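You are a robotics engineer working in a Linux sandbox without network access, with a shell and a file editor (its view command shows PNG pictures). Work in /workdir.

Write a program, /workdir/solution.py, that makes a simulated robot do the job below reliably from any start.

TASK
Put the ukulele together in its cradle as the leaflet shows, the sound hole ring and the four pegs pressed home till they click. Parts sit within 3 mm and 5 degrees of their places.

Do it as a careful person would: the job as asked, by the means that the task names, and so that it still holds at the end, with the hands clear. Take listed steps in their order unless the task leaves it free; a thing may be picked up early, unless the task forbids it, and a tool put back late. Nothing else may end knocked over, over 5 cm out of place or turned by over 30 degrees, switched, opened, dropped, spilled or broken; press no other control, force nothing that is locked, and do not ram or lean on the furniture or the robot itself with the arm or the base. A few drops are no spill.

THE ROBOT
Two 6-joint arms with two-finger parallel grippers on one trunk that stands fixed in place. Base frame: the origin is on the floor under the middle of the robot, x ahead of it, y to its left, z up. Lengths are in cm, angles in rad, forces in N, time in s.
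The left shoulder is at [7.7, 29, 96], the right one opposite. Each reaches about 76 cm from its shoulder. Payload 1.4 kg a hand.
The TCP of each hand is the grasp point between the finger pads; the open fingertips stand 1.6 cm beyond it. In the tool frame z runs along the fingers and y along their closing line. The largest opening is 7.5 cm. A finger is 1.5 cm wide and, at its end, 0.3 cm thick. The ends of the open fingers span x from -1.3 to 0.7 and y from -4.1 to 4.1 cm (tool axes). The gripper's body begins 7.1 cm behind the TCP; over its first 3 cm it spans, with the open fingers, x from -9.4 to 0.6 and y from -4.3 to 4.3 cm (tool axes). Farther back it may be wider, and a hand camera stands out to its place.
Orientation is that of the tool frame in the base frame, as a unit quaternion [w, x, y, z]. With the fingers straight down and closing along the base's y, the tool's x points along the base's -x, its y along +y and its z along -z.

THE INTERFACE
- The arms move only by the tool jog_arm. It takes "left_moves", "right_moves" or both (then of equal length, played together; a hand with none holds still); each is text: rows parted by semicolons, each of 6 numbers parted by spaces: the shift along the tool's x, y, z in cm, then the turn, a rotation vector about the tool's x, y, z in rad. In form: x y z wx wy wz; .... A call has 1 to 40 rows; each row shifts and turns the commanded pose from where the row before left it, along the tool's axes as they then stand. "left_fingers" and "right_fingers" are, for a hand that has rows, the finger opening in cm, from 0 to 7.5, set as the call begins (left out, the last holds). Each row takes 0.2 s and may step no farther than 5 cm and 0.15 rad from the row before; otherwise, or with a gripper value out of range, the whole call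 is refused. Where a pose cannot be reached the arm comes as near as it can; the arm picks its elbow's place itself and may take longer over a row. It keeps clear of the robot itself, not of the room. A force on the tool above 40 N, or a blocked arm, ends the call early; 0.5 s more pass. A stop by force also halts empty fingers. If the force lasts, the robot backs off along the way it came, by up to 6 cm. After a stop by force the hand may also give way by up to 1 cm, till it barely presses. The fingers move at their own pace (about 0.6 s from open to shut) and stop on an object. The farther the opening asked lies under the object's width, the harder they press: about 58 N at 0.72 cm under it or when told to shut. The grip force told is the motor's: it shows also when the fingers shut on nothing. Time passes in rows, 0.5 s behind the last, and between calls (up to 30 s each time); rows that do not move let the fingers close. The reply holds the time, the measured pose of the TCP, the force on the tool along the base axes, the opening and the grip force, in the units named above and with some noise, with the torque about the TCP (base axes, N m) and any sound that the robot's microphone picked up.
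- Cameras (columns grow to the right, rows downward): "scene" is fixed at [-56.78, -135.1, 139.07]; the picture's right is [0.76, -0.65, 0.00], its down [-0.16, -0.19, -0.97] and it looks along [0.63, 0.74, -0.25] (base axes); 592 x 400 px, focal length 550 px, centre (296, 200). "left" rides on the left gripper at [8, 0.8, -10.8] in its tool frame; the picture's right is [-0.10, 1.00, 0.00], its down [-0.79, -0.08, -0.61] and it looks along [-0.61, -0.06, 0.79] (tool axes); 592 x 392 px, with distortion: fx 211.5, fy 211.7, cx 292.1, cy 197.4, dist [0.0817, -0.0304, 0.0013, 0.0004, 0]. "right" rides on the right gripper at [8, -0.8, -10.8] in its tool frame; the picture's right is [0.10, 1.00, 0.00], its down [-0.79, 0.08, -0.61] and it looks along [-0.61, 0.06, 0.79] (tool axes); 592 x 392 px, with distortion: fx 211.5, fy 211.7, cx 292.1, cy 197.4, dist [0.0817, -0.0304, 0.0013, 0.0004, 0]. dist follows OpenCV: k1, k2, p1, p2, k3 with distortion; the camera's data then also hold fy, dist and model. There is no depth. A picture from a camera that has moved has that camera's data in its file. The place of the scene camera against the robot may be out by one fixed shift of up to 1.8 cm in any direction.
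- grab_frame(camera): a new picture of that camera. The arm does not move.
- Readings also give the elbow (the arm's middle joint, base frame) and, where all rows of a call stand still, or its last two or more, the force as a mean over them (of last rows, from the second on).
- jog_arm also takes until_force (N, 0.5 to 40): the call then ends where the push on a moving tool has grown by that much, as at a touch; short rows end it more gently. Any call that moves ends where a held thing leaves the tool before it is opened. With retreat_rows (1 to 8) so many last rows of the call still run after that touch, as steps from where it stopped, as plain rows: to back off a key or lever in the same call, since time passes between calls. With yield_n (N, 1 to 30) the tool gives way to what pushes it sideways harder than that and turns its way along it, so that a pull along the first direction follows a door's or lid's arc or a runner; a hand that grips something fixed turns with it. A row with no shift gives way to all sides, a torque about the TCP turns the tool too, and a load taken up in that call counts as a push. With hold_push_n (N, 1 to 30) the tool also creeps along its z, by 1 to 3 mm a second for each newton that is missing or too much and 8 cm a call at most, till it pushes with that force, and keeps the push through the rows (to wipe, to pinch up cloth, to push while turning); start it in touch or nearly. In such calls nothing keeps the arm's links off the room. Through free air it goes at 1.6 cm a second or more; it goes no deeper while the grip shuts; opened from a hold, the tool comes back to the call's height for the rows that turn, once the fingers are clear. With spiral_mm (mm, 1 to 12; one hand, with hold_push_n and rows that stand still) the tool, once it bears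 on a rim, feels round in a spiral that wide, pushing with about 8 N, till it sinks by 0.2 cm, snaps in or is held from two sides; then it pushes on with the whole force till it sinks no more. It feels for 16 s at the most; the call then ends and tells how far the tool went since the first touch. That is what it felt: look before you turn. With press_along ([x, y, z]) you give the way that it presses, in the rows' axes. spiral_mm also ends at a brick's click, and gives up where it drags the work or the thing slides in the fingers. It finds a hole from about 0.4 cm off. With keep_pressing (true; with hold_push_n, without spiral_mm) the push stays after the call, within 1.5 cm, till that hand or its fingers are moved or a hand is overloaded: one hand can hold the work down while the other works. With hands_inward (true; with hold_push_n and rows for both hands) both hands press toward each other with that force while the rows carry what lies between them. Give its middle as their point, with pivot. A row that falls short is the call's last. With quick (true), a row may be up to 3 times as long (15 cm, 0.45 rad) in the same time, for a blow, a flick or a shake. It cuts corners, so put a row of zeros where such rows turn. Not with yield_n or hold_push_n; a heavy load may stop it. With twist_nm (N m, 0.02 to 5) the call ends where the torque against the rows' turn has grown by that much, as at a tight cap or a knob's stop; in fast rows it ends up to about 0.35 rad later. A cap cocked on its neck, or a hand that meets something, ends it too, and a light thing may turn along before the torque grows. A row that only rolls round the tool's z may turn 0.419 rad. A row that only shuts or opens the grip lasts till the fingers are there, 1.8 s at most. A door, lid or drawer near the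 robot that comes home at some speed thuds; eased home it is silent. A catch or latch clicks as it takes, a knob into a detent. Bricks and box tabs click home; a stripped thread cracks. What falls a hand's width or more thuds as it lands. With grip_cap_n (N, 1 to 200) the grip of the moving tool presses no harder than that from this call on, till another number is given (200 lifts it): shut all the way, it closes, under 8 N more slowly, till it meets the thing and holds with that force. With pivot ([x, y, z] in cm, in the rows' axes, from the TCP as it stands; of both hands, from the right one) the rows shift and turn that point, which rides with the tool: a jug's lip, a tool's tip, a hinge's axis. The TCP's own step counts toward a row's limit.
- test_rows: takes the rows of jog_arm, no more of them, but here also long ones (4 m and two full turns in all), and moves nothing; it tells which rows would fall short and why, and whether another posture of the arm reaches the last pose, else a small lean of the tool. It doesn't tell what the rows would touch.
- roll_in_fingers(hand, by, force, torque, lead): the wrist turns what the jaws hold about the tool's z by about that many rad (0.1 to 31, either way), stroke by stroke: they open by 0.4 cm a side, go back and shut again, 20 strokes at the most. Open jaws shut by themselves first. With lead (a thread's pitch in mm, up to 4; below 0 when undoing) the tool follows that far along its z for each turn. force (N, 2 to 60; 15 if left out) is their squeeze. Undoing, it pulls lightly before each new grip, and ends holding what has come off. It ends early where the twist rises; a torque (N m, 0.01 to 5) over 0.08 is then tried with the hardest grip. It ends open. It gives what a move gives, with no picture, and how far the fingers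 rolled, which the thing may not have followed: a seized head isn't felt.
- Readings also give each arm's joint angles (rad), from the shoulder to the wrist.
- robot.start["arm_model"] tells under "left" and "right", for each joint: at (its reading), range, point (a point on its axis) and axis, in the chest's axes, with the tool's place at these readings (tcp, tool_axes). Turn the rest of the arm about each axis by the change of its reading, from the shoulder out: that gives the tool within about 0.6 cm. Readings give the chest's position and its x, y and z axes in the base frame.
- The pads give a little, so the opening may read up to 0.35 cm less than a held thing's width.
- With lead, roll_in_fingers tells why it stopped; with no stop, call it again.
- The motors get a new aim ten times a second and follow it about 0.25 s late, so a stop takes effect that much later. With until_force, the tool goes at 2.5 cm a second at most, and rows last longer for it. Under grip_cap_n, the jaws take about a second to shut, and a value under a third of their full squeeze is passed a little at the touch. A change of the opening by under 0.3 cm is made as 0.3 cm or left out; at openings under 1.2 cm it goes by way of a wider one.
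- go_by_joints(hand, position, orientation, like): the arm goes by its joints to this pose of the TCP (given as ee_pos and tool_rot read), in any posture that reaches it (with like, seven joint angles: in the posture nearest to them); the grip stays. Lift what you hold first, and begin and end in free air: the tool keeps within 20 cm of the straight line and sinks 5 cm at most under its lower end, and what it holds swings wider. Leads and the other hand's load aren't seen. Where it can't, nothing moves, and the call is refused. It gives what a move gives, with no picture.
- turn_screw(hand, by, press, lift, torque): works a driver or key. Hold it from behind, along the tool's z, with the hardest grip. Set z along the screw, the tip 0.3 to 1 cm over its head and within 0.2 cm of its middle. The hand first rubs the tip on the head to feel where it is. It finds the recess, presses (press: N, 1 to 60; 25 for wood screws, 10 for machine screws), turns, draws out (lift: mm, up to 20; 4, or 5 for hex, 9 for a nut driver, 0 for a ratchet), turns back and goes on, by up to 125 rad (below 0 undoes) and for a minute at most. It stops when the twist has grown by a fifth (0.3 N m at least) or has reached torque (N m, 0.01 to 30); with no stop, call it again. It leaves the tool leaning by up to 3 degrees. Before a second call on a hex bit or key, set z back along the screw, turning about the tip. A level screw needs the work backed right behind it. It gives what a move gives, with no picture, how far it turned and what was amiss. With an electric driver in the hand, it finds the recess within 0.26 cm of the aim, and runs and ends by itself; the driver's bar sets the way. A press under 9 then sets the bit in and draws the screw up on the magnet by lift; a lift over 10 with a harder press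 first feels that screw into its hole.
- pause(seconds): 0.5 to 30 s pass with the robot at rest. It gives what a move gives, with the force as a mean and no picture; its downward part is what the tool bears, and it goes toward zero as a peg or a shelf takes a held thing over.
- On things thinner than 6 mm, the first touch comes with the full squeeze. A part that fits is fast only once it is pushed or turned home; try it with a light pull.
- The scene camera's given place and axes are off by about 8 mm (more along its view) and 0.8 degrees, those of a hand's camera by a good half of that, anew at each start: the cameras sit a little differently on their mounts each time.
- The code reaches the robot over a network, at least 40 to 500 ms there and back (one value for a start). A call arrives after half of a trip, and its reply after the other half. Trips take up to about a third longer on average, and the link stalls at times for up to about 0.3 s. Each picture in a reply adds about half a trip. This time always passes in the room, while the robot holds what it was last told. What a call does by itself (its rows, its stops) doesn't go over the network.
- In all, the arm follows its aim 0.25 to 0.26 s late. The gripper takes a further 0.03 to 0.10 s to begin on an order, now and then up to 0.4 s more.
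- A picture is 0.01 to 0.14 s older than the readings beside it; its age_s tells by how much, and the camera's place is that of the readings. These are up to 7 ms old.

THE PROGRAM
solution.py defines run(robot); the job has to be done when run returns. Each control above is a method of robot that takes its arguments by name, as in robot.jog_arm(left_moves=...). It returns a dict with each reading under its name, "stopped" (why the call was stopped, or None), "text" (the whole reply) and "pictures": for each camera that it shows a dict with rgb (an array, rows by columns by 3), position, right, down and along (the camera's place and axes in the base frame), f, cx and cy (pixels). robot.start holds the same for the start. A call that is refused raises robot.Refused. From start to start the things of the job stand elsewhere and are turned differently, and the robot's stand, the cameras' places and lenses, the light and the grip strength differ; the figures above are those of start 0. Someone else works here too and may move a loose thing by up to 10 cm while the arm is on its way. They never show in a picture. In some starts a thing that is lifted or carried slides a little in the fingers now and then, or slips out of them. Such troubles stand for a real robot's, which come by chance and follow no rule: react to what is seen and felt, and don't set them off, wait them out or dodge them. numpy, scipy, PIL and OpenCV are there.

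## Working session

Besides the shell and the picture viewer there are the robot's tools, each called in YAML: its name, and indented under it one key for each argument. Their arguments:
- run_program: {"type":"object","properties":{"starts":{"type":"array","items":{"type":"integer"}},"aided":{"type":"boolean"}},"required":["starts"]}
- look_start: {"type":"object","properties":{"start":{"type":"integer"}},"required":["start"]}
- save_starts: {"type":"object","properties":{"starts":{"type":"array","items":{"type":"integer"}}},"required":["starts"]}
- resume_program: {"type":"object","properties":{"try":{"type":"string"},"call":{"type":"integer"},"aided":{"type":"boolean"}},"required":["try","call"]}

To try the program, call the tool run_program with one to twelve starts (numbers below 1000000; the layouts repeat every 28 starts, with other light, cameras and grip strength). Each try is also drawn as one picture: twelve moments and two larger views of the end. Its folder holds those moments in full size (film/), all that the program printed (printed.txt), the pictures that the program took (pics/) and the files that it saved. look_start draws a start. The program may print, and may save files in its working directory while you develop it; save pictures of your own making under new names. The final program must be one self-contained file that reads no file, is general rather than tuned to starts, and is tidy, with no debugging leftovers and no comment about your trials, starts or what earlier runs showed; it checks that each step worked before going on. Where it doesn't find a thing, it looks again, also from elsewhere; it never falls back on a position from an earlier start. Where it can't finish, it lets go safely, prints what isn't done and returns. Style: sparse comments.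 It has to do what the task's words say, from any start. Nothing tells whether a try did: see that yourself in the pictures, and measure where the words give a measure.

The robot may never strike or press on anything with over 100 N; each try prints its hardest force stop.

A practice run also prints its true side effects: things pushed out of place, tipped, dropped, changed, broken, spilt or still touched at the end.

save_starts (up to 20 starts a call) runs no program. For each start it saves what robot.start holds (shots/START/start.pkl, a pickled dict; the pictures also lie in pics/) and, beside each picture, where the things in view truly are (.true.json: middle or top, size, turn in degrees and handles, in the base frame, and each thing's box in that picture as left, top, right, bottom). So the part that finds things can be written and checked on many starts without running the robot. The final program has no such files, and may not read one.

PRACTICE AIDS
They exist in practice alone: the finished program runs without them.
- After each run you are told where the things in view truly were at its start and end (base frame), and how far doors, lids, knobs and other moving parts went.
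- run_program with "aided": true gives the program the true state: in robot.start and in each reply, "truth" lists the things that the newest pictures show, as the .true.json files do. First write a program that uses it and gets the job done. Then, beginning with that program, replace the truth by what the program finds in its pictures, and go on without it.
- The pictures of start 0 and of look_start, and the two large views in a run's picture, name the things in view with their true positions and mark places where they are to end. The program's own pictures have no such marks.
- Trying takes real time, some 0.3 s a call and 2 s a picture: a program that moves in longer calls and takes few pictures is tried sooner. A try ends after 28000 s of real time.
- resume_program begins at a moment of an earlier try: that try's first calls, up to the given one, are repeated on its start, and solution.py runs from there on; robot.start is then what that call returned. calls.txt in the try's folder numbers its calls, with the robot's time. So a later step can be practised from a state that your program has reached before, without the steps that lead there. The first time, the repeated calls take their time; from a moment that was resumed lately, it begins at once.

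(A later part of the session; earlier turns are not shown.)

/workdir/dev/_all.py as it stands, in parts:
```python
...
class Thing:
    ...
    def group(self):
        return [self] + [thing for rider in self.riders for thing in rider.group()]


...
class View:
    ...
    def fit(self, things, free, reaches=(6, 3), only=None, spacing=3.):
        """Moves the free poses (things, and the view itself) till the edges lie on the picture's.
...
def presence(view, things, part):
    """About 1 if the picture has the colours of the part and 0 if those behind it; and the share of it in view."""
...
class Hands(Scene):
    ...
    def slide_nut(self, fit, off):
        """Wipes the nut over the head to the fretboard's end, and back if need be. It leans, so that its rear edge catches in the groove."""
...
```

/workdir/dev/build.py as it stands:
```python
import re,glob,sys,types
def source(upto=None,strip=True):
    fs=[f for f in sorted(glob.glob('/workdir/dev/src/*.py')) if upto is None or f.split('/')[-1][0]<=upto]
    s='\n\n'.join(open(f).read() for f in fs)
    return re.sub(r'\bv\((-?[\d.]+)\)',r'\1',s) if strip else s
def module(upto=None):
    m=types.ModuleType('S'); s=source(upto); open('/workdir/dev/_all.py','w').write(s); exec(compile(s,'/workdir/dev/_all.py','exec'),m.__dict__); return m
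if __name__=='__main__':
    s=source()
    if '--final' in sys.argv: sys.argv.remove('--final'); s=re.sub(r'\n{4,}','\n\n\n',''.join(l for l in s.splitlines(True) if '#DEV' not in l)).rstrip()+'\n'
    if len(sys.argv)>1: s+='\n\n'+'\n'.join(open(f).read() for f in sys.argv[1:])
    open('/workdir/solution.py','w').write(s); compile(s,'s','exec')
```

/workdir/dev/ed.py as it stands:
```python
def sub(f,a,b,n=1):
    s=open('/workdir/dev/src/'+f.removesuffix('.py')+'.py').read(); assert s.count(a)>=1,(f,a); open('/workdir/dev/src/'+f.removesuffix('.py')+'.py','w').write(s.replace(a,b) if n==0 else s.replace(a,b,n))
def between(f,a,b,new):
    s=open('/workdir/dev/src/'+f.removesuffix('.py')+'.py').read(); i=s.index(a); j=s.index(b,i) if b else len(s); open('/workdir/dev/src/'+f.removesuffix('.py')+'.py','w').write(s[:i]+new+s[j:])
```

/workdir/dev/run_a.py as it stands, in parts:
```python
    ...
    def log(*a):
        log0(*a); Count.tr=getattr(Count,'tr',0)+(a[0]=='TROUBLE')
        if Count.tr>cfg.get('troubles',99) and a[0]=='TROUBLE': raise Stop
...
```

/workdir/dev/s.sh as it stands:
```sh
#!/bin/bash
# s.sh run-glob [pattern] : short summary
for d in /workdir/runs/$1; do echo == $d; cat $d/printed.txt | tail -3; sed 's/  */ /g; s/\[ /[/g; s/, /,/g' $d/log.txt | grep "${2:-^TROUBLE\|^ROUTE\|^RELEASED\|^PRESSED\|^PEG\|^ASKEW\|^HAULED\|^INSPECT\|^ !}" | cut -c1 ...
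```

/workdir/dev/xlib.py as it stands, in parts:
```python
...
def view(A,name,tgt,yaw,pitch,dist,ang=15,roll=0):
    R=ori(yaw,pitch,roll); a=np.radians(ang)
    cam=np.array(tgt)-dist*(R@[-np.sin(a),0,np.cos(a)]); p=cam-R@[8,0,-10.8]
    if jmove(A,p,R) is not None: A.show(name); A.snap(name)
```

```bash
cd /workdir/runs && for d in $(ls -d 0[0-4]* | tail -70); do s=$(stat -c %W $d); e=$(stat -c %Y $d/calls.txt 2>/dev/null); echo "$d $(date -d @$s +%d_%H:%M) $(( (e-s)/60 ))min $(wc -l < $d/calls.txt) calls $(ls $d/pics 2>/dev/null| grep -c png) pics"; done; nproc; df -h /workdir | tail -1; cd ../dev; grep -n 'slide_nut\|def .*(self, fit, off)' src/*.py
```

```text
015_start17 27_15:35 -29973095min 18 calls 11 pics
015_start18 27_15:35 -29973095min 20 calls 12 pics
015_start19 27_15:35 -29973095min 20 calls 12 pics
015_start23 27_15:35 -29973095min 20 calls 12 pics
015_start4 27_15:35 -29973095min 20 calls 12 pics
015_start8 27_15:35 -29973095min 20 calls 12 pics
016_start13 27_15:40 -29973100min 64 calls 3 pics
016_start27 27_15:40 -29973100min 64 calls 3 pics
017_start27 27_15:46 -29973106min 64 calls 3 pics
018_start4 27_16:10 -29973130min 106 calls 14 pics
019_start4 27_16:19 -29973139min 47 calls 27 pics
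020_start4 27_16:22 -29973142min 135 calls 70 pics
021_start24 27_16:29 -29973149min 4 calls 4 pics
022_start24 27_16:30 -29973150min 281 calls 36 pics
023_start1 27_16:46 -29973166min 250 calls 16 pics
023_start12 27_16:46 -29973166min 23 calls 7 pics
023_start24 27_16:46 -29973166min 97 calls 18 pics
023_start4 27_16:46 -29973166min 168 calls 19 pics
024_start1 27_17:09 -29973189min 76 calls 15 pics
024_start10 27_17:09 -29973189min 66 calls 13 pics
024_start12 27_17:09 -29973189min 81 calls 21 pics
024_start4 27_17:09 -29973189min 253 calls 14 pics
025_start1 27_17:36 -29973216min 98 calls 3 pics
026_start1 27_17:41 -29973221min 159 calls 8 pics
027_start1 27_17:46 -29973226min 362 calls 31 pics
028_start1 27_17:59 -29973239min 151 calls 7 pics
029_start1 27_18:15 -29973255min 154 calls 11 pics
030_start1 27_18:20 -29973260min 146 calls 9 pics
031_start1 27_18:25 -29973265min 197 calls 9 pics
032_start1 27_18:30 -29973270min 148 calls 7 pics
033_start1 27_18:33 -29973273min 156 calls 10 pics
034_start0 27_18:54 -29973294min 195 calls 30 pics
034_start1 27_18:54 -29973294min 165 calls 30 pics
034_start12 27_18:54 -29973294min 304 calls 42 pics
034_start14 27_18:54 -29973294min 36 calls 9 pics
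035_start1 27_19:06 -29973306min 616 calls 99 pics
035_start12 27_19:06 -29973306min 585 calls 68 pics
035_start13 27_19:06 -29973306min 539 calls 155 pics
035_start14 27_19:06 -29973306min 852 calls 143 pics
036_start1 27_19:41 -29973341min 928 calls 94 pics
036_start12 27_19:41 -29973341min 900 calls 88 pics
036_start13 27_19:41 -29973341min 1282 calls 147 pics
036_start14 27_19:41 -29973341min 917 calls 90 pics
037_start11 27_20:38 -29973398min 1813 calls 147 pics
037_start2 27_20:38 -29973398min 1271 calls 96 pics
037_start3 27_20:38 -29973398min 1272 calls 91 pics
037_start5 27_20:38 -29973398min 641 calls 77 pics
038_start18 27_21:44 -29973464min  calls 3 pics
039_start11 27_22:10 -29973490min 1748 calls 196 pics
039_start18 27_22:10 -29973490min 1229 calls 144 pics
039_start3 27_22:10 -29973490min 1560 calls 170 pics
039_start5 27_22:10 -29973490min 1731 calls 243 pics
040_start0 27_23:22 -29973562min 639 calls 107 pics
040_start18 27_23:22 -29973562min 335 calls 41 pics
041_start18 27_23:53 -29973593min 2064 calls 158 pics
041_start4 27_23:53 -29973593min 1765 calls 164 pics
042_start20 28_01:03 -29973663min 1847 calls 203 pics
042_start6 28_01:03 -29973663min 1144 calls 134 pics
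043_start12 28_01:53 -29973713min 578 calls 68 pics
043_start21 28_01:53 -29973713min 1361 calls 200 pics
044_start12 28_02:30 -29973750min 389 calls 48 pics
044_start21 28_02:30 -29973750min 360 calls 45 pics
045_start12 28_02:46 -29973766min 1591 calls 135 pics
045_start22 28_02:46 -29973766min 1713 calls 316 pics
046_start42 28_03:52 -29973832min 1640 calls 164 pics
046_start46 28_03:52 -29973832min 602 calls 75 pics
047_start31 28_05:02 -29973902min 910 calls 94 pics
047_start47 28_05:02 -29973902min 954 calls 157 pics
048_start31 28_05:41 -29973941min 257 calls 40 pics
048_start47 28_05:41 -29973941min 237 calls 27 pics
2
/dev/vda        252G  5.1G   77G   7% /
src/i_hands.py:183:        feel = dict(neck=self.sink_neck, fretboard=self.pin_fretboard, nut=self.slide_nut).get(part.name, self.wipe_in)
src/i_hands.py:201:    def sink_neck(self, fit, off):
src/i_hands.py:222:    def pin_fretboard(self, fit, off):
src/i_hands.py:239:    def wipe_in(self, fit, off):
src/i_hands.py:264:    def slide_nut(self, fit, off):bash: 038_start18/calls.txt: No such file or directory
```

```bash
cd /workdir/runs && for d in $(ls -d 03[5-9]* 04*); do s=$(stat -c %W $d); e=$(find $d -type f -printf '%T@\n' | sort -n | tail -1 | cut -d. -f1); f=$(find $d -type f -name 'ck*' -printf '%T@\n' | sort -n | tail -1 | cut -d. -f1); echo "$d $(date -d @$s +%d_%H:%M) $(( (e-s)/60 ))min ck:$(( (${f:-$s}-s)/60 )) $(wc -l < $d/calls.txt) calls; $(tail -1 $d/calls.txt | cut -c1-40)"; done 2>/dev/null; free -g; sed -n 178,200p ../dev/src/i_hands.py
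```

```text
035_start1 27_19:06 21min ck:21 616 calls; 616 1038.5 s jog_arm
035_start12 27_19:06 17min ck:9 585 calls; 585 812.5 s jog_arm
035_start13 27_19:06 25min ck:25 539 calls; 539 1389.5 s jog_arm
035_start14 27_19:06 29min ck:29 852 calls; 852 1471.4 s jog_arm
036_start1 27_19:41 19min ck:16 928 calls; 928 1135.7 s grab_frame
036_start12 27_19:41 21min ck:18 900 calls; 900 1154.8 s jog_arm
036_start13 27_19:41 35min ck:29 1282 calls; 1282 1822.6 s jog_arm
036_start14 27_19:41 21min ck:18 917 calls; 917 1149.1 s jog_arm
037_start11 27_20:38 50min ck:24 1813 calls; 1813 2087.0 s grab_frame
037_start2 27_20:38 36min ck:35 1271 calls; 1271 1752.2 s jog_arm
037_start3 27_20:38 33min ck:33 1272 calls; 1272 1554.3 s grab_frame
037_start5 27_20:38 16min ck:8 641 calls; 641 1005.5 s jog_arm
038_start18 27_21:44 -29973464min ck:0  calls; 
039_start11 27_22:10 40min ck:37 1748 calls; 1748 2306.8 s grab_frame
039_start18 27_22:10 31min ck:29 1229 calls; 1229 1812.5 s grab_frame
039_start3 27_22:10 37min ck:37 1560 calls; 1560 2043.3 s jog_arm
039_start5 27_22:10 45min ck:23 1731 calls; 1731 2723.8 s grab_frame
040_start0 27_23:22 20min ck:18 639 calls; 639 1361.1 s jog_arm
040_start18 27_23:22 9min ck:5 335 calls; 335 549.7 s grab_frame
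041_start18 27_23:53 54min ck:53 2064 calls; 2064 2875.0 s jog_arm
041_start4 27_23:53 49min ck:49 1765 calls; 1765 2526.4 s jog_arm
042_start20 28_01:03 40min ck:38 1847 calls; 1847 2205.6 s jog_arm
042_start6 28_01:03 26min ck:24 1144 calls; 1144 1652.7 s grab_frame
043_start12 28_01:53 9min ck:4 578 calls; 578 709.4 s grab_frame
043_start21 28_01:53 25min ck:20 1361 calls; 1361 1948.2 s grab_frame
044_start12 28_02:30 9min ck:8 389 calls; 389 509.2 s jog_arm
044_start21 28_02:30 9min ck:8 360 calls; 360 488.1 s jog_arm
045_start12 28_02:46 45min ck:45 1591 calls; 1591 2031.8 s jog_arm
045_start22 28_02:46 57min ck:57 1713 calls; 1713 2956.4 s jog_arm
046_start42 28_03:52 64min ck:64 1640 calls; 1640 2745.2 s jog_arm
046_start46 28_03:52 20min ck:20 602 calls; 602 1010.9 s grab_frame
047_start31 28_05:02 37min ck:20 910 calls; 910 1370.7 s jog_arm
047_start47 28_05:02 37min ck:31 954 calls; 954 1728.4 s grab_frame
048_start31 28_05:41 10min ck:10 257 calls; 257 468.4 s grab_frame
048_start47 28_05:41 9min ck:9 237 calls; 237 387.5 s grab_frame
               total        used        free      shared  buff/cache   available
Mem:               3           0           3           0           0           3
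Swap:              0           0           0
        self.put_down(arm, spots[cost.argmin()])

    def insert(self, fit):
        """Brings the held part over its seat and feels it in."""
        arm, part, seat = fit.arm, fit.part, fit.seat
        feel = dict(neck=self.sink_neck, fretboard=self.pin_fretboard, nut=self.slide_nut).get(part.name, self.wipe_in)
        for attempt in range(4):
            if not attempt or part.name == 'fretboard':
                self.travel(arm, fit.goal(seat.entry + 1.5, -5.5 * X * (part.name == 'fretboard')))
                self.look(arm, part, *[self.neck] * (seat.carrier is self.neck))
            if part.name == 'fretboard':
                arm.line(fit.goal(seat.entry + 1.2))
            arm.line(fit.goal(seat.entry + .45))
            fit.hover(.45, tolerance=.1, tries=4)
            self.look(arm, part, *[self.neck] * (part.name == 'nut'))
            arm.exit = (seat.entry + 1) * Z
            done = feel(fit, np.cross(self.random.normal(0, .025 * min(attempt, 4), 3), Z))
            log('insert', part.name, attempt, done, fit.left(), fit.off(), truth(part)) #DEV
            if done:
                return
            fit.back_out(.35)
        raise Trouble('the %s does not go in' % part.name)
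```

```bash
cd /workdir/runs && ls -d 0* | cut -c1-3 | uniq -c | awk '$1>4'; for p in $(ls -d 0* | cut -c1-3 | uniq -c | awk '$1>4{print $2}'); do for d in ${p}_*; do s=$(stat -c %W $d); a=$(find $d -type f -printf '%T@\n' | sort -n | sed -n '1p;$p' | cut -d. -f1 | while read t; do echo -n "$((t-s)) "; done); echo "$d $(date -d @$s +%H:%M:%S) $a"; done; done; cat ../dev/run_a.py
```

```text
     10 015
015_start0 15:35:35 -1798385735 39 
015_start11 15:35:06 -1798385706 36 
015_start14 15:35:36 -1798385736 30 
015_start15 15:35:10 -1798385710 37 
015_start17 15:35:09 -1798385709 36 
015_start18 15:35:28 -1798385728 37 
015_start19 15:35:51 -1798385751 39 
015_start23 15:35:31 -1798385731 36 
015_start4 15:35:06 -1798385706 39 
015_start8 15:35:53 -1798385753 35 
_run=run; _Job=Job
def run(robot):
    import traceback,pickle,os,time
    global checkpoint,Job
    class Count:
        n=0; start=robot.start; Refused=robot.Refused; pics=0; k=0
        def __getattr__(s,k):
            def f(**a):
                if os.path.exists('STOP'): raise Stop
                Count.n+=1; Count.pics+=k=='grab_frame'; r=getattr(robot,k)(**a)
                if r.get('truth'): TRUTH['now']=r['truth']['things'] if isinstance(r['truth'],dict) else r['truth']
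                return r
            return f
    t0=time.time(); cfg=eval(open('/workdir/dev/cfg.txt').read()); cfg={**cfg.get('all',{}),**cfg.get(int(os.getcwd().split('start')[-1]),{})}
    TRUTH['also']=cfg.get('also',('body',)); SKIP[:]=cfg.get('skip',())
    class Stop(Exception): pass
    global log
    log0=log
    def log(*a):
        log0(*a); Count.tr=getattr(Count,'tr',0)+(a[0]=='TROUBLE')
        if Count.tr>cfg.get('troubles',99) and a[0]=='TROUBLE': raise Stop
    def checkpoint(job):
        Count.k+=1; P=job.parts+[job.body]
        pickle.dump(dict(n=Count.n,k=Count.k,table=job.table.T,hauls=job.hauls,clicked=[s.felt for s in job.seats],arms=[{a:v for a,v in vars(x).items() if a not in('robot','held','partner')} for x in job.arms],
            parts=[dict({a:v for a,v in vars(p).items() if a not in('shape','seat','riders','tried')},seat=p.seat and job.seats.index(p.seat),riders=[job.parts.index(r) for r in p.riders]) for p in P]),open('ck%d.pkl'%Count.k,'wb'))
        done=sum(bool(s.part) for s in job.seats)
        log('CHECKPOINT',Count.k,'done',done,'call',Count.n,'pics',Count.pics,'t',int(time.time()-t0))
        pickle.dump(DUMPS,open('dumps.pkl','wb'))
        if done>=cfg.get('stop',99) or Count.k>=cfg.get('stopk',99): raise Stop
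    if cfg.get('ck'):
        d=pickle.load(open(cfg['ck'],'rb')); Count.n=d['n']; Count.k=d['k']-2; Arm.__init__=lambda s,r,n:vars(s).update(d['arms'][n=='right'],robot=r,held=None)
        def Job(r):
            job=_Job(r); job.table.T=d['table']; job.hauls=d['hauls']; job.located=set(job.arms)
            for s,c in zip(job.seats,d['clicked']): s.felt=c
            for p,v in zip(job.parts+[job.body],d['parts']):
                vars(p).update(v,seat=None if v['seat'] is None else job.seats[v['seat']],riders=[job.parts[r] for r in v['riders']])
                if p.seat: p.seat.part=p
            exec(cfg.get('code',''),globals(),locals())
            return job
    try: _run(Count())
    except Stop: pass
    except Exception: print(traceback.format_exc()[-500:])
    pickle.dump(DUMPS,open('dumps.pkl','wb'))
```

```bash
cd /workdir/dev && export PYTHONPATH=.:$PYTHONPATH && cp -r src src_048 && grep -n '#DEV' src/*.py | grep -v '^\S*\s*log(' | cut -c1-170; grep -n 'ConvexHull\|cKDTree' src/*.py; grep -n 'share, count = view.fit\|there, shown = presence\|confirm' src/j_job.py | cut -c1-200
```

```text
src/a_base.py:78:LOG = open('log.txt', 'w') if __name__ != 'S' else None #DEV
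src/a_base.py:80:    if LOG: print(*[np.array2string(np.asarray(x), precision=2, suppress_small=True, max_line_width=200, floatmode='fixed') if isinstance(x, (float, np.n
src/d_arm.py:88:        self.force = reply[self.name + '_finger_force'] #DEV
src/d_arm.py:152:            [log('    !', l) for l in reply['text'].split('\n') if not l.strip().startswith(('left_', 'right_', 'time_s', 'chest', 'left joints allow', '
src/d_arm.py:300:TRUTH = {} #DEV
src/d_arm.py:301:def truth(part): #DEV
src/d_arm.py:302:    t = sorted([t for t in TRUTH.get('now', []) if part and t['name'].endswith(part.name)], key=lambda t: -(t['centre'][2] > 78) * 100 - abs(t['centre'][
src/d_arm.py:303:    return ' '.join('T%s y%s t%s' % (t['centre'], t['yaw'], t['tilt']) for t in t) #DEV
src/h_scene.py:46:        dump(self, arm, view) #DEV
src/h_scene.py:150:            snap(view, things) #DEV
src/h_scene.py:156:        if arm.held: log('  held', gap(before[arm.held][0], arm.held.T) * (1, 1, 1, 57, 57, 57), apply(arm.T @ arm.held.T, arm.held.middle), np.arcsin(
src/h_scene.py:160:        snap(view, things) #DEV
src/h_scene.py:298:SNAPS = [0] #DEV
src/h_scene.py:299:DUMPS = [] #DEV
src/h_scene.py:300:def dump(job, arm, view): #DEV
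src/h_scene.py:301:    DUMPS.append(dict(arm=arm.name, snap=SNAPS[0] + 1, T=view.T, cov=view.cov, mount=view.mount, opening=view.opening, table=job.table.T, parts=[(p.T, 
src/h_scene.py:302:def snap(view, things): #DEV
src/h_scene.py:303:    import sys; sys.path.insert(0, '/workdir/dev'); import viz #DEV
src/h_scene.py:304:    SNAPS[0] += 1; cv2.imwrite('o%03d.jpg' % SNAPS[0], viz.overlay(None, view, things, 2, spacing=3)); log('  snap', SNAPS[0]) #DEV
src/j_job.py:8:SKIP = [] #DEV
src/j_job.py:42:        arm, G = route.arm, GRASPS[part.name].T[route.grasp] #DEV
src/j_job.py:161:                snap(view, things) #DEV
src/j_job.py:251:                checkpoint(self) #DEV
src/j_job.py:267:                    if seat.kind in SKIP: continue #DEV
src/a_base.py:12:from scipy.spatial import ConvexHull, cKDTree
130:            if seat.felt or seat.kind in HOME and self.confirm(part, seat):
142:    def confirm(self, part, seat):
158:                share, count = view.fit(things, [part], (6, 3, 2), part.group(), 2)[part]
159:                there, shown = presence(view, things, part)
189:            if seat.part and seat.kind not in CLICKING and not self.confirm(seat.part, seat):
```

```bash
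cd /workdir/dev && export PYTHONPATH=.:$PYTHONPATH && sed -n 156,163p src/j_job.py; sed -n 75,82p src/a_base.py | cut -c1-150; sed -n 222,282p src/i_hands.py; grep -n 'self.force\|\.force' src/*.py | cut -c1-120
```

```text
                    shifts = (0, .7, -.7, 1.4, -1.4)
                    part.T = seat.T @ pose(max(shifts, key=lambda x: self.suits(view, things, part, seat.T @ pose(x * X)) - .1 * abs(x)) * X)
                share, count = view.fit(things, [part], (6, 3, 2), part.group(), 2)[part]
                there, shown = presence(view, things, part)
                log('CONFIRM', part.name, share, int(count), there, shown, unit(part.place - (view.T @ view.mount)[:3, 3]), norm(part.place - (view.T @ view.mount)[:3, 3]), seat.misfit(part), gap(seat.T, part.T)[3:] / DEG, truth(part)) #DEV
                snap(view, things) #DEV
                seen = seen and (share > .4 and there > .68 if part.name == 'nut' else share > .5 and there > .4)
                if part.name == 'nut':
    return np.diag(np.r_[np.broadcast_to(shift, 3), np.broadcast_to(turn, 3) * DEG] ** 2)


LOG = open('log.txt', 'w') if __name__ != 'S' else None #DEV
def log(*a): #DEV
    if LOG: print(*[np.array2string(np.asarray(x), precision=2, suppress_small=True, max_line_width=200, floatmode='fixed') if isinstance(x, (float, n
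    def pin_fretboard(self, fit, off):
        """Dips the narrow end and wipes it along the neck till its hole takes the pin; then swings the wide end onto the other."""
        across, along = fit.seat.T[:3, :2].T
        fit.pivot, fit.tilt = fit.seat.probes[1], 1.5 * DEG * X
        rim = fit.touch_down(fit.seat.entry, off - .5 * along)
        sunk = lambda depth: fit.left() < rim - depth
        for side, aside in (1, 0), (-1, .1), (1, -.1):
            caught = fit.wipe(side * along, .5, .7, lambda: sunk(.2), off + aside * across)
            log('caught', caught, rim, fit.left(), fit.off(), truth(fit.part)) #DEV
            if caught or sunk(.2):
                break
        fit.bear(FIRMER)
        fit.twist(.6, 3, lambda: sunk(.42))
        fit.tip(0 * Z)
        log('wipe', rim, fit.left(), fit.off(), truth(fit.part)) #DEV
        return fit.left() < min(rim, fit.seat.entry) - .2

    def wipe_in(self, fit, off):
        """Sets the part down beside its seat, which tells the rim's height, and wipes it to and fro till it is caught.
        One that goes into a hollow dips its leading edge, and is then levelled under a load that keeps it in."""
        kind, entry = fit.seat.kind, fit.seat.entry
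        ahead = fit.seat.T[:3, 0] if kind == 'saddle' else unit(fit.arm.T[:3, 0] * (-1, -1, 0))
        dip = lambda way: fit.within_reach(DIPS.get(kind, 0) * np.cross(Z, way))
        ahead = max(ahead, -ahead, key=lambda way: norm(dip(way)).round(3))
        rim = min(fit.touch_down(entry, off - .55 * ahead), entry + .22)
        dropped = lambda: fit.left() < rim - (.13 if kind == 'ring' else .28)
        for k, (side, aside) in enumerate(((1, 0), (-1, .09), (1, -.09))):
            fit.tip(dip(side * ahead))
            until = (lambda: False) if kind in DIPS else dropped
            caught = fit.wipe(side * ahead, .55, 1.1, until, off + aside * np.cross(Z, ahead), .7 * (kind != 'ring'))
            log('caught', caught, fit.left(), fit.off(), truth(fit.part)) #DEV
            if caught or dropped():
                fit.tip(0 * Z, HEAVY if kind in DIPS else FIRMER)
                log('levelled', fit.left(), fit.off(), truth(fit.part)) #DEV
                fit.twist(1.5, 3, lambda: fit.left() < rim - .4)
                fit.bear()
            log('wipe', k, caught, rim, fit.left(), fit.off(), truth(fit.part)) #DEV
            if dropped() or caught and k:
                break
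        done, fit.tilt = dropped() and not fit.tilt.any(), 0 * Z
        return done

    def slide_nut(self, fit, off):
        """Wipes the nut over the head to the fretboard's end, and back if need be. It leans, so that its rear edge catches in the groove."""
        arm, way = fit.arm, fit.seat.T[:3, 1]
        fit.tilt = NUT_TILT
        fit.touch_down(.2, -.45 * way)
        fit.wipe(way, .35, 1.)
        log('against', fit.left(), fit.off(), truth(fit.part)) #DEV
        fit.bear()
        fit.twist(1.5, 1)
        fit.wipe(-way, .2, .5, lambda: fit.left() < .15)
        log('back', fit.left(), fit.off(), truth(fit.part)) #DEV
        arm.relax()
        fit.tilt = 0 * Z
        arm.settle(fit.goal(np.clip(fit.left(), 0, .1), fit.off() * Y / 2), fit.probes, -Z, .15, 4)
        self.look(arm, fit.part, self.neck)
        return fit.left() < .4 and (abs(fit.off()[:2]) < (.6, .22)).all()

    def thread(self, fit):
        """Finds the hole with the peg's tip. Where the tip meets the head, that tells how far it is from the camera."""
src/d_arm.py:88:        self.force = reply[self.name + '_finger_force'] #DEV
src/i_hands.py:385:            log('  squeeze', arm.opening, arm.force, stuck, gap(closed(arm.opening), arm.T) * (1, 1, 
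```

```bash
cd /workdir/dev && export PYTHONPATH=.:$PYTHONPATH && python - <<'E'
from ed import sub
sub('a_base',"from scipy.spatial import ConvexHull, cKDTree\n","")
sub('i_hands',"def slide_nut(self, fit, off):","def slide_nut(self, fit, _):")
sub('j_job',"""                share, count = view.fit(things, [part], (6, 3, 2), part.group(), 2)[part]
                there, shown = presence(view, things, part)
                log('CONFIRM', part.name, share, int(count), there, shown,""","""                share = view.fit(things, [part], (6, 3, 2), part.group(), 2)[part][0]
                there = presence(view, things, part)[0]
                log('CONFIRM', part.name, share, there,""")
E
echo "{'all':dict(also=('body',),troubles=14)}" > cfg.txt; python build.py run_a.py
```

```text
(no output)
```

run_program:
  starts: [35,36,44,74]
  aided: true

```text
start 35: the program ran to its end; ended at 2435 s after 1547 calls; force stops 0; side effects: none; picture: runs/049_start35/film.png
truly, at the start (base frame, cm): ukulele neck middle [46.5, -14.2, 77.2], turned -90.0 degrees; ukulele fretboard middle [45.0, 30.0, 76.0], turned -90.0 degrees; ebony string nut middle [59.5, 38.5, 76.2], turned -90.0 degrees; ukulele bridge middle [59.5, -0.4, 75.4], turned 11.0 degrees; sound hole ring middle [59.4, 43.9, 75.4], turned -155.0 degrees; friction peg middle [56.3, -30.0, 76.5], turned 0.0 degrees; friction peg middle [60.5, -30.0, 76.5], turned 0.0 degrees; friction peg middle [64.7, -30.0, 76.5], turned 0.0 degrees; friction peg middle [68.9, -30.0, 76.5], turned 0.0 degrees
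truly, at the end (base frame, cm): ukulele neck middle [63.3, -10.4, 78.7], turned -91.0 degrees; ukulele fretboard middle [63.4, -3.5, 80.8], turned -91.0 degrees; ebony string nut middle [63.0, -14.2, 80.8], turned -91.0 degrees; ukulele bridge middle [63.8, 20.9, 81.0], turned -91.0 degrees; bridge saddle middle [63.8, 20.4, 81.4], turned -91.0 degrees; sound hole ring middle [63.7, 12.3, 80.3], turned 101.0 degrees; friction peg middle [61.5, -17.2, 79.6], turned -91.0 degrees; friction peg middle [61.4, -21.4, 79.6], turned -91.0 degrees; friction peg middle [64.7, -19.3, 79.6], turned 89.0 degrees; friction peg middle [64.7, -23.5, 79.6], turned 89.0 degrees
truly, parts that move: teal box inner wall turns from 90 (shut) to 0 (open) degrees: 0 at the start, 0 to 0 on the way, 0 at the end
Held up at 972 s: the saddle cannot be taken
Held up at 978 s: the saddle cannot be taken
Held up at 1085 s: the saddle is not where it was
Held up at 1438 s: the saddle was not found
Checking the work so far, since the saddle was not found
Held up at 2219 s: the finger does not go into the slot
The ukulele is put together.

start 36: the program ran to its end; ended at 1448 s after 1166 calls; force stops 0; side effects: none; picture: runs/049_start36/film.png
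truly, at the start (base frame, cm): ukulele neck middle [41.5, -14.2, 77.2], turned -90.0 degrees; ukulele fretboard middle [40.0, 30.0, 76.0], turned -90.0 degrees; ebony string nut middle [54.5, 38.5, 76.2], turned -90.0 degrees; ukulele bridge middle [34.8, 16.7, 75.2], turned -93.0 degrees; sound hole ring middle [51.5, 44.7, 75.2], turned 54.0 degrees; friction peg middle [51.3, -30.0, 76.5], turned 0.0 degrees; friction peg middle [55.5, -30.0, 76.5], turned 0.0 degrees; friction peg middle [59.7, -30.0, 76.5], turned 0.0 degrees; friction peg middle [63.9, -30.0, 76.5], turned 0.0 degrees; ukulele work board middle [51.5, 4.0, 76.9], turned -90.0 degrees; ukulele body middle [58.0, 18.0, 78.0], turned -90.0 degrees; yellow patch plug middle [60.5, -44.4, 74.7], turned -90.0 degrees; green patch plug middle [60.5, -48.6, 74.7], turned -90.0 degrees; yellow patch plug middle [60.5, -40.2, 74.7], turned -90.0 degrees; green patch plug middle [60.5, -52.8, 74.7], turned -90.0 degrees
truly, at the end (base frame, cm): ukulele neck middle [58.4, -9.0, 78.7], turned -91.0 degrees; ukulele fretboard middle [58.5, -2.1, 80.8], turned -91.0 degrees; ebony string nut middle [58.3, -12.8, 80.8], turned -91.0 degrees; ukulele bridge middle [59.0, 22.3, 81.0], turned -91.0 degrees; bridge saddle middle [59.0, 21.8, 81.4], turned 89.0 degrees; sound hole ring middle [58.9, 13.7, 80.3], turned -28.0 degrees; friction peg middle [56.6, -15.8, 79.6], turned -91.0 degrees; friction peg middle [56.4, -20.0, 79.6], turned -91.0 degrees; friction peg middle [59.8, -18.0, 79.6], turned 89.0 degrees; friction peg middle [59.7, -22.2, 79.6], turned 89.0 degrees
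truly, parts that move: teal box left front ear turns from 90 (shut) to 0 (open) degrees: -0 at the start, -0 to -0 on the way, -0 at the end; teal box inner wall turns from 90 (shut) to 0 (open) degrees: 0 at the start, 0 to 0 on the way, 0 at the end; teal box front wall turns from 90 (shut) to 0 (open) degrees: -0 at the start, -0 to -0 on the way, -0 at the end; teal box right front ear turns from 90 (shut) to 0 (open) degrees: -0 at the start, -0 to -0 on the way, -0 at the end; teal box left side turns from 90 (shut) to 0 (open) degrees: 0 at the start, 0 to 0 on the way, 0 at the end
Held up at 778 s: the saddle lies otherwise than planned
The ukulele is put together.

start 44: the program ran to its end; ended at 1379 s after 1024 calls; force stops 0; side effects: none; picture: runs/049_start44/film.png
truly, at the start (base frame, cm): ukulele neck middle [52.9, -19.8, 76.2], turned -152.0 degrees; ukulele fretboard middle [40.0, 15.0, 76.0], turned -90.0 degrees; ebony string nut middle [54.5, 23.5, 76.2], turned -90.0 degrees; ukulele bridge middle [45.5, 14.2, 75.4], turned 16.0 degrees; bridge saddle middle [67.4, 26.5, 75.4], turned 93.0 degrees; sound hole ring middle [55.8, 28.7, 75.4], turned 178.0 degrees; friction peg middle [51.3, -45.0, 76.5], turned 0.0 degrees; friction peg middle [55.5, -45.0, 76.5], turned 0.0 degrees; friction peg middle [59.7, -45.0, 76.5], turned 0.0 degrees; friction peg middle [63.9, -45.0, 76.5], turned 0.0 degrees; ukulele work board middle [51.5, -11.0, 76.9], turned -90.0 degrees; red patch plug middle [60.5, 41.6, 74.7], turned -90.0 degrees; red patch plug middle [60.5, 45.8, 74.7], turned -90.0 degrees; blue patch plug middle [60.5, 37.4, 74.7], turned -90.0 degrees; blue patch plug middle [60.5, 33.2, 74.7],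 turned -90.0 degrees; ukulele body middle [58.0, 3.0, 78.0], turned -90.0 degrees
truly, at the end (base frame, cm): ukulele neck middle [58.0, -24.8, 78.7], turned -90.0 degrees; ukulele fretboard middle [58.0, -17.9, 80.8], turned -90.0 degrees; ebony string nut middle [57.8, -28.7, 80.8], turned -90.0 degrees; ukulele bridge middle [58.1, 6.5, 81.0], turned -90.0 degrees; bridge saddle middle [58.1, 6.0, 81.4], turned 90.0 degrees; sound hole ring middle [58.1, -2.2, 80.3], turned -2.0 degrees; friction peg middle [56.3, -31.7, 79.6], turned -90.0 degrees; friction peg middle [56.3, -35.9, 79.6], turned -90.0 degrees; friction peg middle [59.6, -33.8, 79.6], turned 90.0 degrees; friction peg middle [59.5, -38.0, 79.6], turned 90.0 degrees
The ukulele is put together.

start 74: the program ran to its end; ended at 1386 s after 1061 calls; force stops 0; side effects: none; picture: runs/049_start74/film.png
truly, at the start (base frame, cm): ukulele neck middle [46.5, -24.2, 77.2], turned -90.0 degrees; ukulele fretboard middle [45.0, 20.0, 76.0], turned -90.0 degrees; ebony string nut middle [59.5, 28.5, 76.2], turned -90.0 degrees; ukulele bridge middle [39.6, 12.2, 75.0], turned -178.0 degrees; sound hole ring middle [52.0, 34.5, 75.3], turned -165.0 degrees; friction peg middle [56.3, -40.0, 76.5], turned 0.0 degrees; friction peg middle [60.5, -40.0, 76.5], turned 0.0 degrees; friction peg middle [64.7, -40.0, 76.5], turned 0.0 degrees; friction peg middle [68.9, -40.0, 76.5], turned 0.0 degrees
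truly, at the end (base frame, cm): ukulele neck middle [43.0, -19.4, 78.7], turned -95.0 degrees; ukulele fretboard middle [43.6, -12.5, 80.8], turned -95.0 degrees; ebony string nut middle [42.7, -23.2, 80.8], turned -95.0 degrees; ukulele bridge middle [45.8, 11.9, 81.0], turned -96.0 degrees; bridge saddle middle [76.6, 24.7, 74.1], turned 58.0 degrees; sound hole ring middle [45.0, 3.2, 80.3], turned -27.0 degrees; friction peg middle [33.9, -40.2, 76.5], turned -4.0 degrees; friction peg middle [38.1, -40.7, 76.5], turned -4.0 degrees; friction peg middle [42.3, -41.1, 76.5], turned -4.0 degrees; friction peg middle [46.5, -41.5, 76.5], turned -4.0 degrees; blue patch plug middle [65.5, 38.2, 74.7], turned -90.0 degrees; blue patch plug middle [65.5, 42.4, 74.7], turned -90.0 degrees; blue pedal lead middle [76.4, 40.3, 74.3]; red pedal lead middle [76.4, 48.7, 74.3]; ukulele body middle [45.3, 6.7, 78.0], turned -95.0 degrees; ukulele work board middle [37.5, -6.5, 76.9], turned -96.0 degrees
Held up at 73 s: the bridge lies otherwise than planned
Held up at 487 s: a pose is out of reach of the left arm
Held up at 819 s: the fingers met something beside the ring
Held up at 855 s: the left arm was stopped: stopped in row 26 (left hand): the held thing left the tool; the commanded pose is now the measured one
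Held up at 1238 s: the saddle is not where it was
Held up at 1252 s: the saddle cannot be taken
Held up at 1258 s: the saddle cannot be taken
Held up at 1264 s: the saddle cannot be taken
Checking the work so far, since the saddle cannot be taken
Held up at 1310 s: the saddle cannot be taken
Held up at 1316 s: the saddle cannot be taken
Held up at 1322 s: the saddle cannot be taken
Held up at 1327 s: the saddle cannot be taken
Checking the work so far, since the saddle cannot be taken
Held up at 1374 s: the saddle cannot be taken
Held up at 1380 s: the saddle cannot be taken
```

```bash
cd /workdir/dev; ./s.sh '049_start74' 'TROUBLE\|ROUTE\|RELEASED\|FOUND\|CHECKPOINT\|LOST\|HAUL' 220 | tail -60; grep -n -i 'saddle' ../runs/049_start74/log.txt | cut -c1-220 | head -60
```

```text
FOUND fretboard True [-17.97 11.90 1.07]
FOUND ring True [-10.68 26.49 -0.02]
FOUND bridge True [-23.32 3.98 -0.25]
FOUND peg True [5.93 -47.92 1.60]
FOUND peg True [1.74 -47.90 1.60]
FOUND peg True [-2.44 -47.90 1.59]
FOUND peg True [-6.66 -48.02 1.60]
FOUND nut True [-3.51 20.49 1.30]
FOUND saddle True [12.79 15.38 -0.35]
CHECKPOINT 1 done 0 call 16 pics 6 t 129
ROUTE bridge 4.89 left lean/tilt [-22.50 0.00] [0.00 -0.41 1.80] [-23.32 3.98 -0.25] [-14.99 -6.99 0.00]
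TROUBLE bring_near the bridge lies otherwise than planned
ROUTE bridge 4.65 left lean/tilt [-15.00 0.00] [0.00 -0.31 1.78] [-23.36 4.04 0.04] [-14.98 -7.00 0.00]
HAUL left -13.94 4.69 [4.00 20.50 0.25] 45.00
HAUL right -19.50 5.20 [1.50 -27.00 2.60] 40.00
HAULED [17.41 2.83] 5.77 [-49.23 -10.81 -74.95] T[45.4,6.7,78.0] y-96.0 t0 T[45.4,6.7,78.0] y-96.0 t0
HAULED [17.41 2.83] 5.77 [-42.41 -10.88 -74.61] T[45.4,6.7,78.0] y-96.0 t0 T[45.4,6.7,78.0] y-96.0 t0
HAUL spare (np.float64(-14.0),np.float64(-19.5)) 0.15
CHECKPOINT 2 done 0 call 132 pics 16 t 355
CHECKPOINT 3 done 0 call 137 pics 18 t 368
ROUTE neck 0.83 left lean/tilt [-30.00 0.00] [0.00 -1.43 0.40] [-16.34 -32.22 2.26] True
RELEASED neck False T[42.9,-19.3,78.7] y-95.0 t0 T[45.3,6.7,78.0] y-95.0 t0
RELEASED neck True T[42.9,-19.3,78.7] y-95.0 t0 T[45.3,6.7,78.0] y-96.0 t0
CHECKPOINT 4 done 1 call 261 pics 27 t 572
ROUTE fretboard 0.47 left lean/tilt [-37.50 0.00] [0.00 -6.97 1.70] [-17.99 11.98 1.09] True
TROUBLE fill a pose is out of reach of the left arm
ROUTE fretboard 0.00 right lean/tilt [0.00 0.00] [0.00 -7.56 1.64] [-12.93 -21.98 0.33] True
RELEASED fretboard False T[43.5,-12.5,80.8] y-95.0 t0 T[45.3,6.7,78.0] y-96.0 t0
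CHECKPOINT 5 done 2 call 493 pics 47 t 916
ROUTE nut 2.71 left lean/tilt [0.00 0.00] [-0.04 0.00 2.33] [-3.51 20.50 1.29] [-13.00 -16.00 0.00]
ROUTE nut 0.00 right lean/tilt [0.00 0.00] [-0.04 0.00 2.33] [-13.04 -16.02 0.55] True
RELEASED nut False T[42.6,-23.2,80.8] y-95.0 t0 T[45.3,6.6,78.0] y-95.0 t0
CHECKPOINT 6 done 3 call 621 pics 61 t 1117
ROUTE ring 0.02 left lean/tilt [7.50 0.00] [0.00 -0.05 1.29] [-7.39 27.99 -0.23] True
TROUBLE fill the fingers met something beside the ring
ROUTE ring 0.02 left lean/tilt [7.50 0.00] [0.04 0.04 1.29] [-7.47 28.07 -0.30] True
TROUBLE fill the left arm was stopped: stopped in row 26 (left hand): the held thing left the tool; the commanded pose is now the measured one
ROUTE ring 0.02 left lean/tilt [7.50 0.00] [-0.03 0.05 1.29] [-3.18 17.09 0.53] True
RELEASED ring False T[45.0,3.2,80.4] y-27.0 t0 T[45.3,6.7,78.0] y-95.0 t0
RELEASED ring True T[45.0,3.2,80.3] y-27.0 t0 T[45.3,6.7,78.0] y-95.0 t0
CHECKPOINT 7 done 4 call 918 pics 76 t 1703
ROUTE bridge 0.10 left lean/tilt [-15.00 0.00] [-0.31 0.00 1.78] [-15.02 -7.00 0.49] True
RELEASED bridge False T[45.8,11.9,81.0] y-96.0 t0 T[45.3,6.7,78.0] y-95.0 t0
CHECKPOINT 8 done 5 call 971 pics 83 t 1783
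ROUTE saddle 4.28 left lean/tilt [-45.00 0.00] [-0.66 0.00 2.16] [28.58 19.42 -0.35] True
TROUBLE fill the saddle is not where it was
TROUBLE fill the saddle cannot be taken
TROUBLE fill the saddle cannot be taken
TROUBLE fill the saddle cannot be taken
CHECKPOINT 9 done 5 call 1006 pics 90 t 1828
CHECKPOINT 10 done 5 call 1020 pics 96 t 1864
TROUBLE fill the saddle cannot be taken
TROUBLE fill the saddle cannot be taken
TROUBLE fill the saddle cannot be taken
TROUBLE fill the saddle cannot be taken
CHECKPOINT 11 done 5 call 1036 pics 100 t 1889
CHECKPOINT 12 done 5 call 1051 pics 106 t 1923
TROUBLE fill the saddle cannot be taken
TROUBLE fill the saddle cannot be taken
TROUBLE fill the saddle cannot be taken
30:find saddle 0.81 [10.66 15.92  0.68]
34:find saddle 0.68 [12.29 15.75 -0.34]
38:find saddle 0.66 [12.79 15.38 -0.35]
39:FOUND saddle True [12.79 15.38 -0.35]
92:look left 0.88 [-0.10 -0.01 -0.06  0.31 -0.39 -0.05] body 0.98 73 nut 0.68 37 saddle 0.69 13
94:  refit saddle 0.69 1.50 0.83
1076:ROUTE saddle 4.28 left lean/tilt [-45.00   0.00] [-0.66  0.00  2.16] [28.58 19.42 -0.35] True
1078:look left 0.70 [-0.04  0.01  0.01 -0.01 -0.03  0.02] saddle 0.73 29
1080:look left 0.74 [ 0.01 -0.01 -0.00 -0.00  0.01  0.00] saddle 0.78 27
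1092:gripped saddle 0.30 0.00 [-0.08  0.07 -0.08  0.19  0.23 -0.25]
1093:look left 0.60 [0.00 0.00 0.00 0.00 0.00 0.00] saddle 0.06 20
1095:  refit saddle 0.06 0.02 0.75
1097:TROUBLE fill the saddle is not where it was
1098:find saddle 0.91 [29.26 21.13 -0.73]
1102:find saddle 0.99 [29.38 21.01 -0.78]
1104:look left 0.86 [ 0.02  0.00  0.01 -0.00  0.04  0.01] saddle 0.96 22
1106:TROUBLE fill the saddle cannot be taken
1108:look left 0.80 [-0.04 -0.00 -0.00  0.01 -0.05 -0.00] saddle 0.89 17
1110:TROUBLE fill the saddle cannot be taken
1112:look left 0.74 [0.05 0.00 0.01 0.00 0.08 0.01] saddle 0.78 23
1114:TROUBLE fill the saddle cannot be taken
1152:look left 0.63 [-0.04  0.00 -0.00  0.00 -0.06 -0.00] saddle 0.64 27
1153:  refit saddle 0.95 1.49 0.96
1155:TROUBLE fill the saddle cannot be taken
1157:look left 0.84 [ 0.01  0.00  0.00 -0.00  0.01 -0.00] saddle 0.94 17
1159:TROUBLE fill the saddle cannot be taken
1161:look left 0.85 [ 0.01 -0.00  0.00  0.00  0.02 -0.00] saddle 0.95 20
1163:TROUBLE fill the saddle cannot be taken
1165:look left 0.83 [-0.03 -0.00 -0.01  0.01 -0.05 -0.01] saddle 0.94 16
1167:TROUBLE fill the saddle cannot be taken
1205:look left 0.87 [ 0.02 -0.01  0.01  0.01  0.03 -0.00] saddle 1.00 16
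1207:TROUBLE fill the saddle cannot be taken
1209:look left 0.84 [ 0.04  0.00  0.01 -0.00  0.07 -0.00] saddle 0.95 18
1211:TROUBLE fill the saddle cannot be taken
1213:look left 0.77 [-0.04  0.00 -0.01 -0.01 -0.06  0.01] saddle 0.93 13
1215:TROUBLE fill the saddle cannot be taken
```

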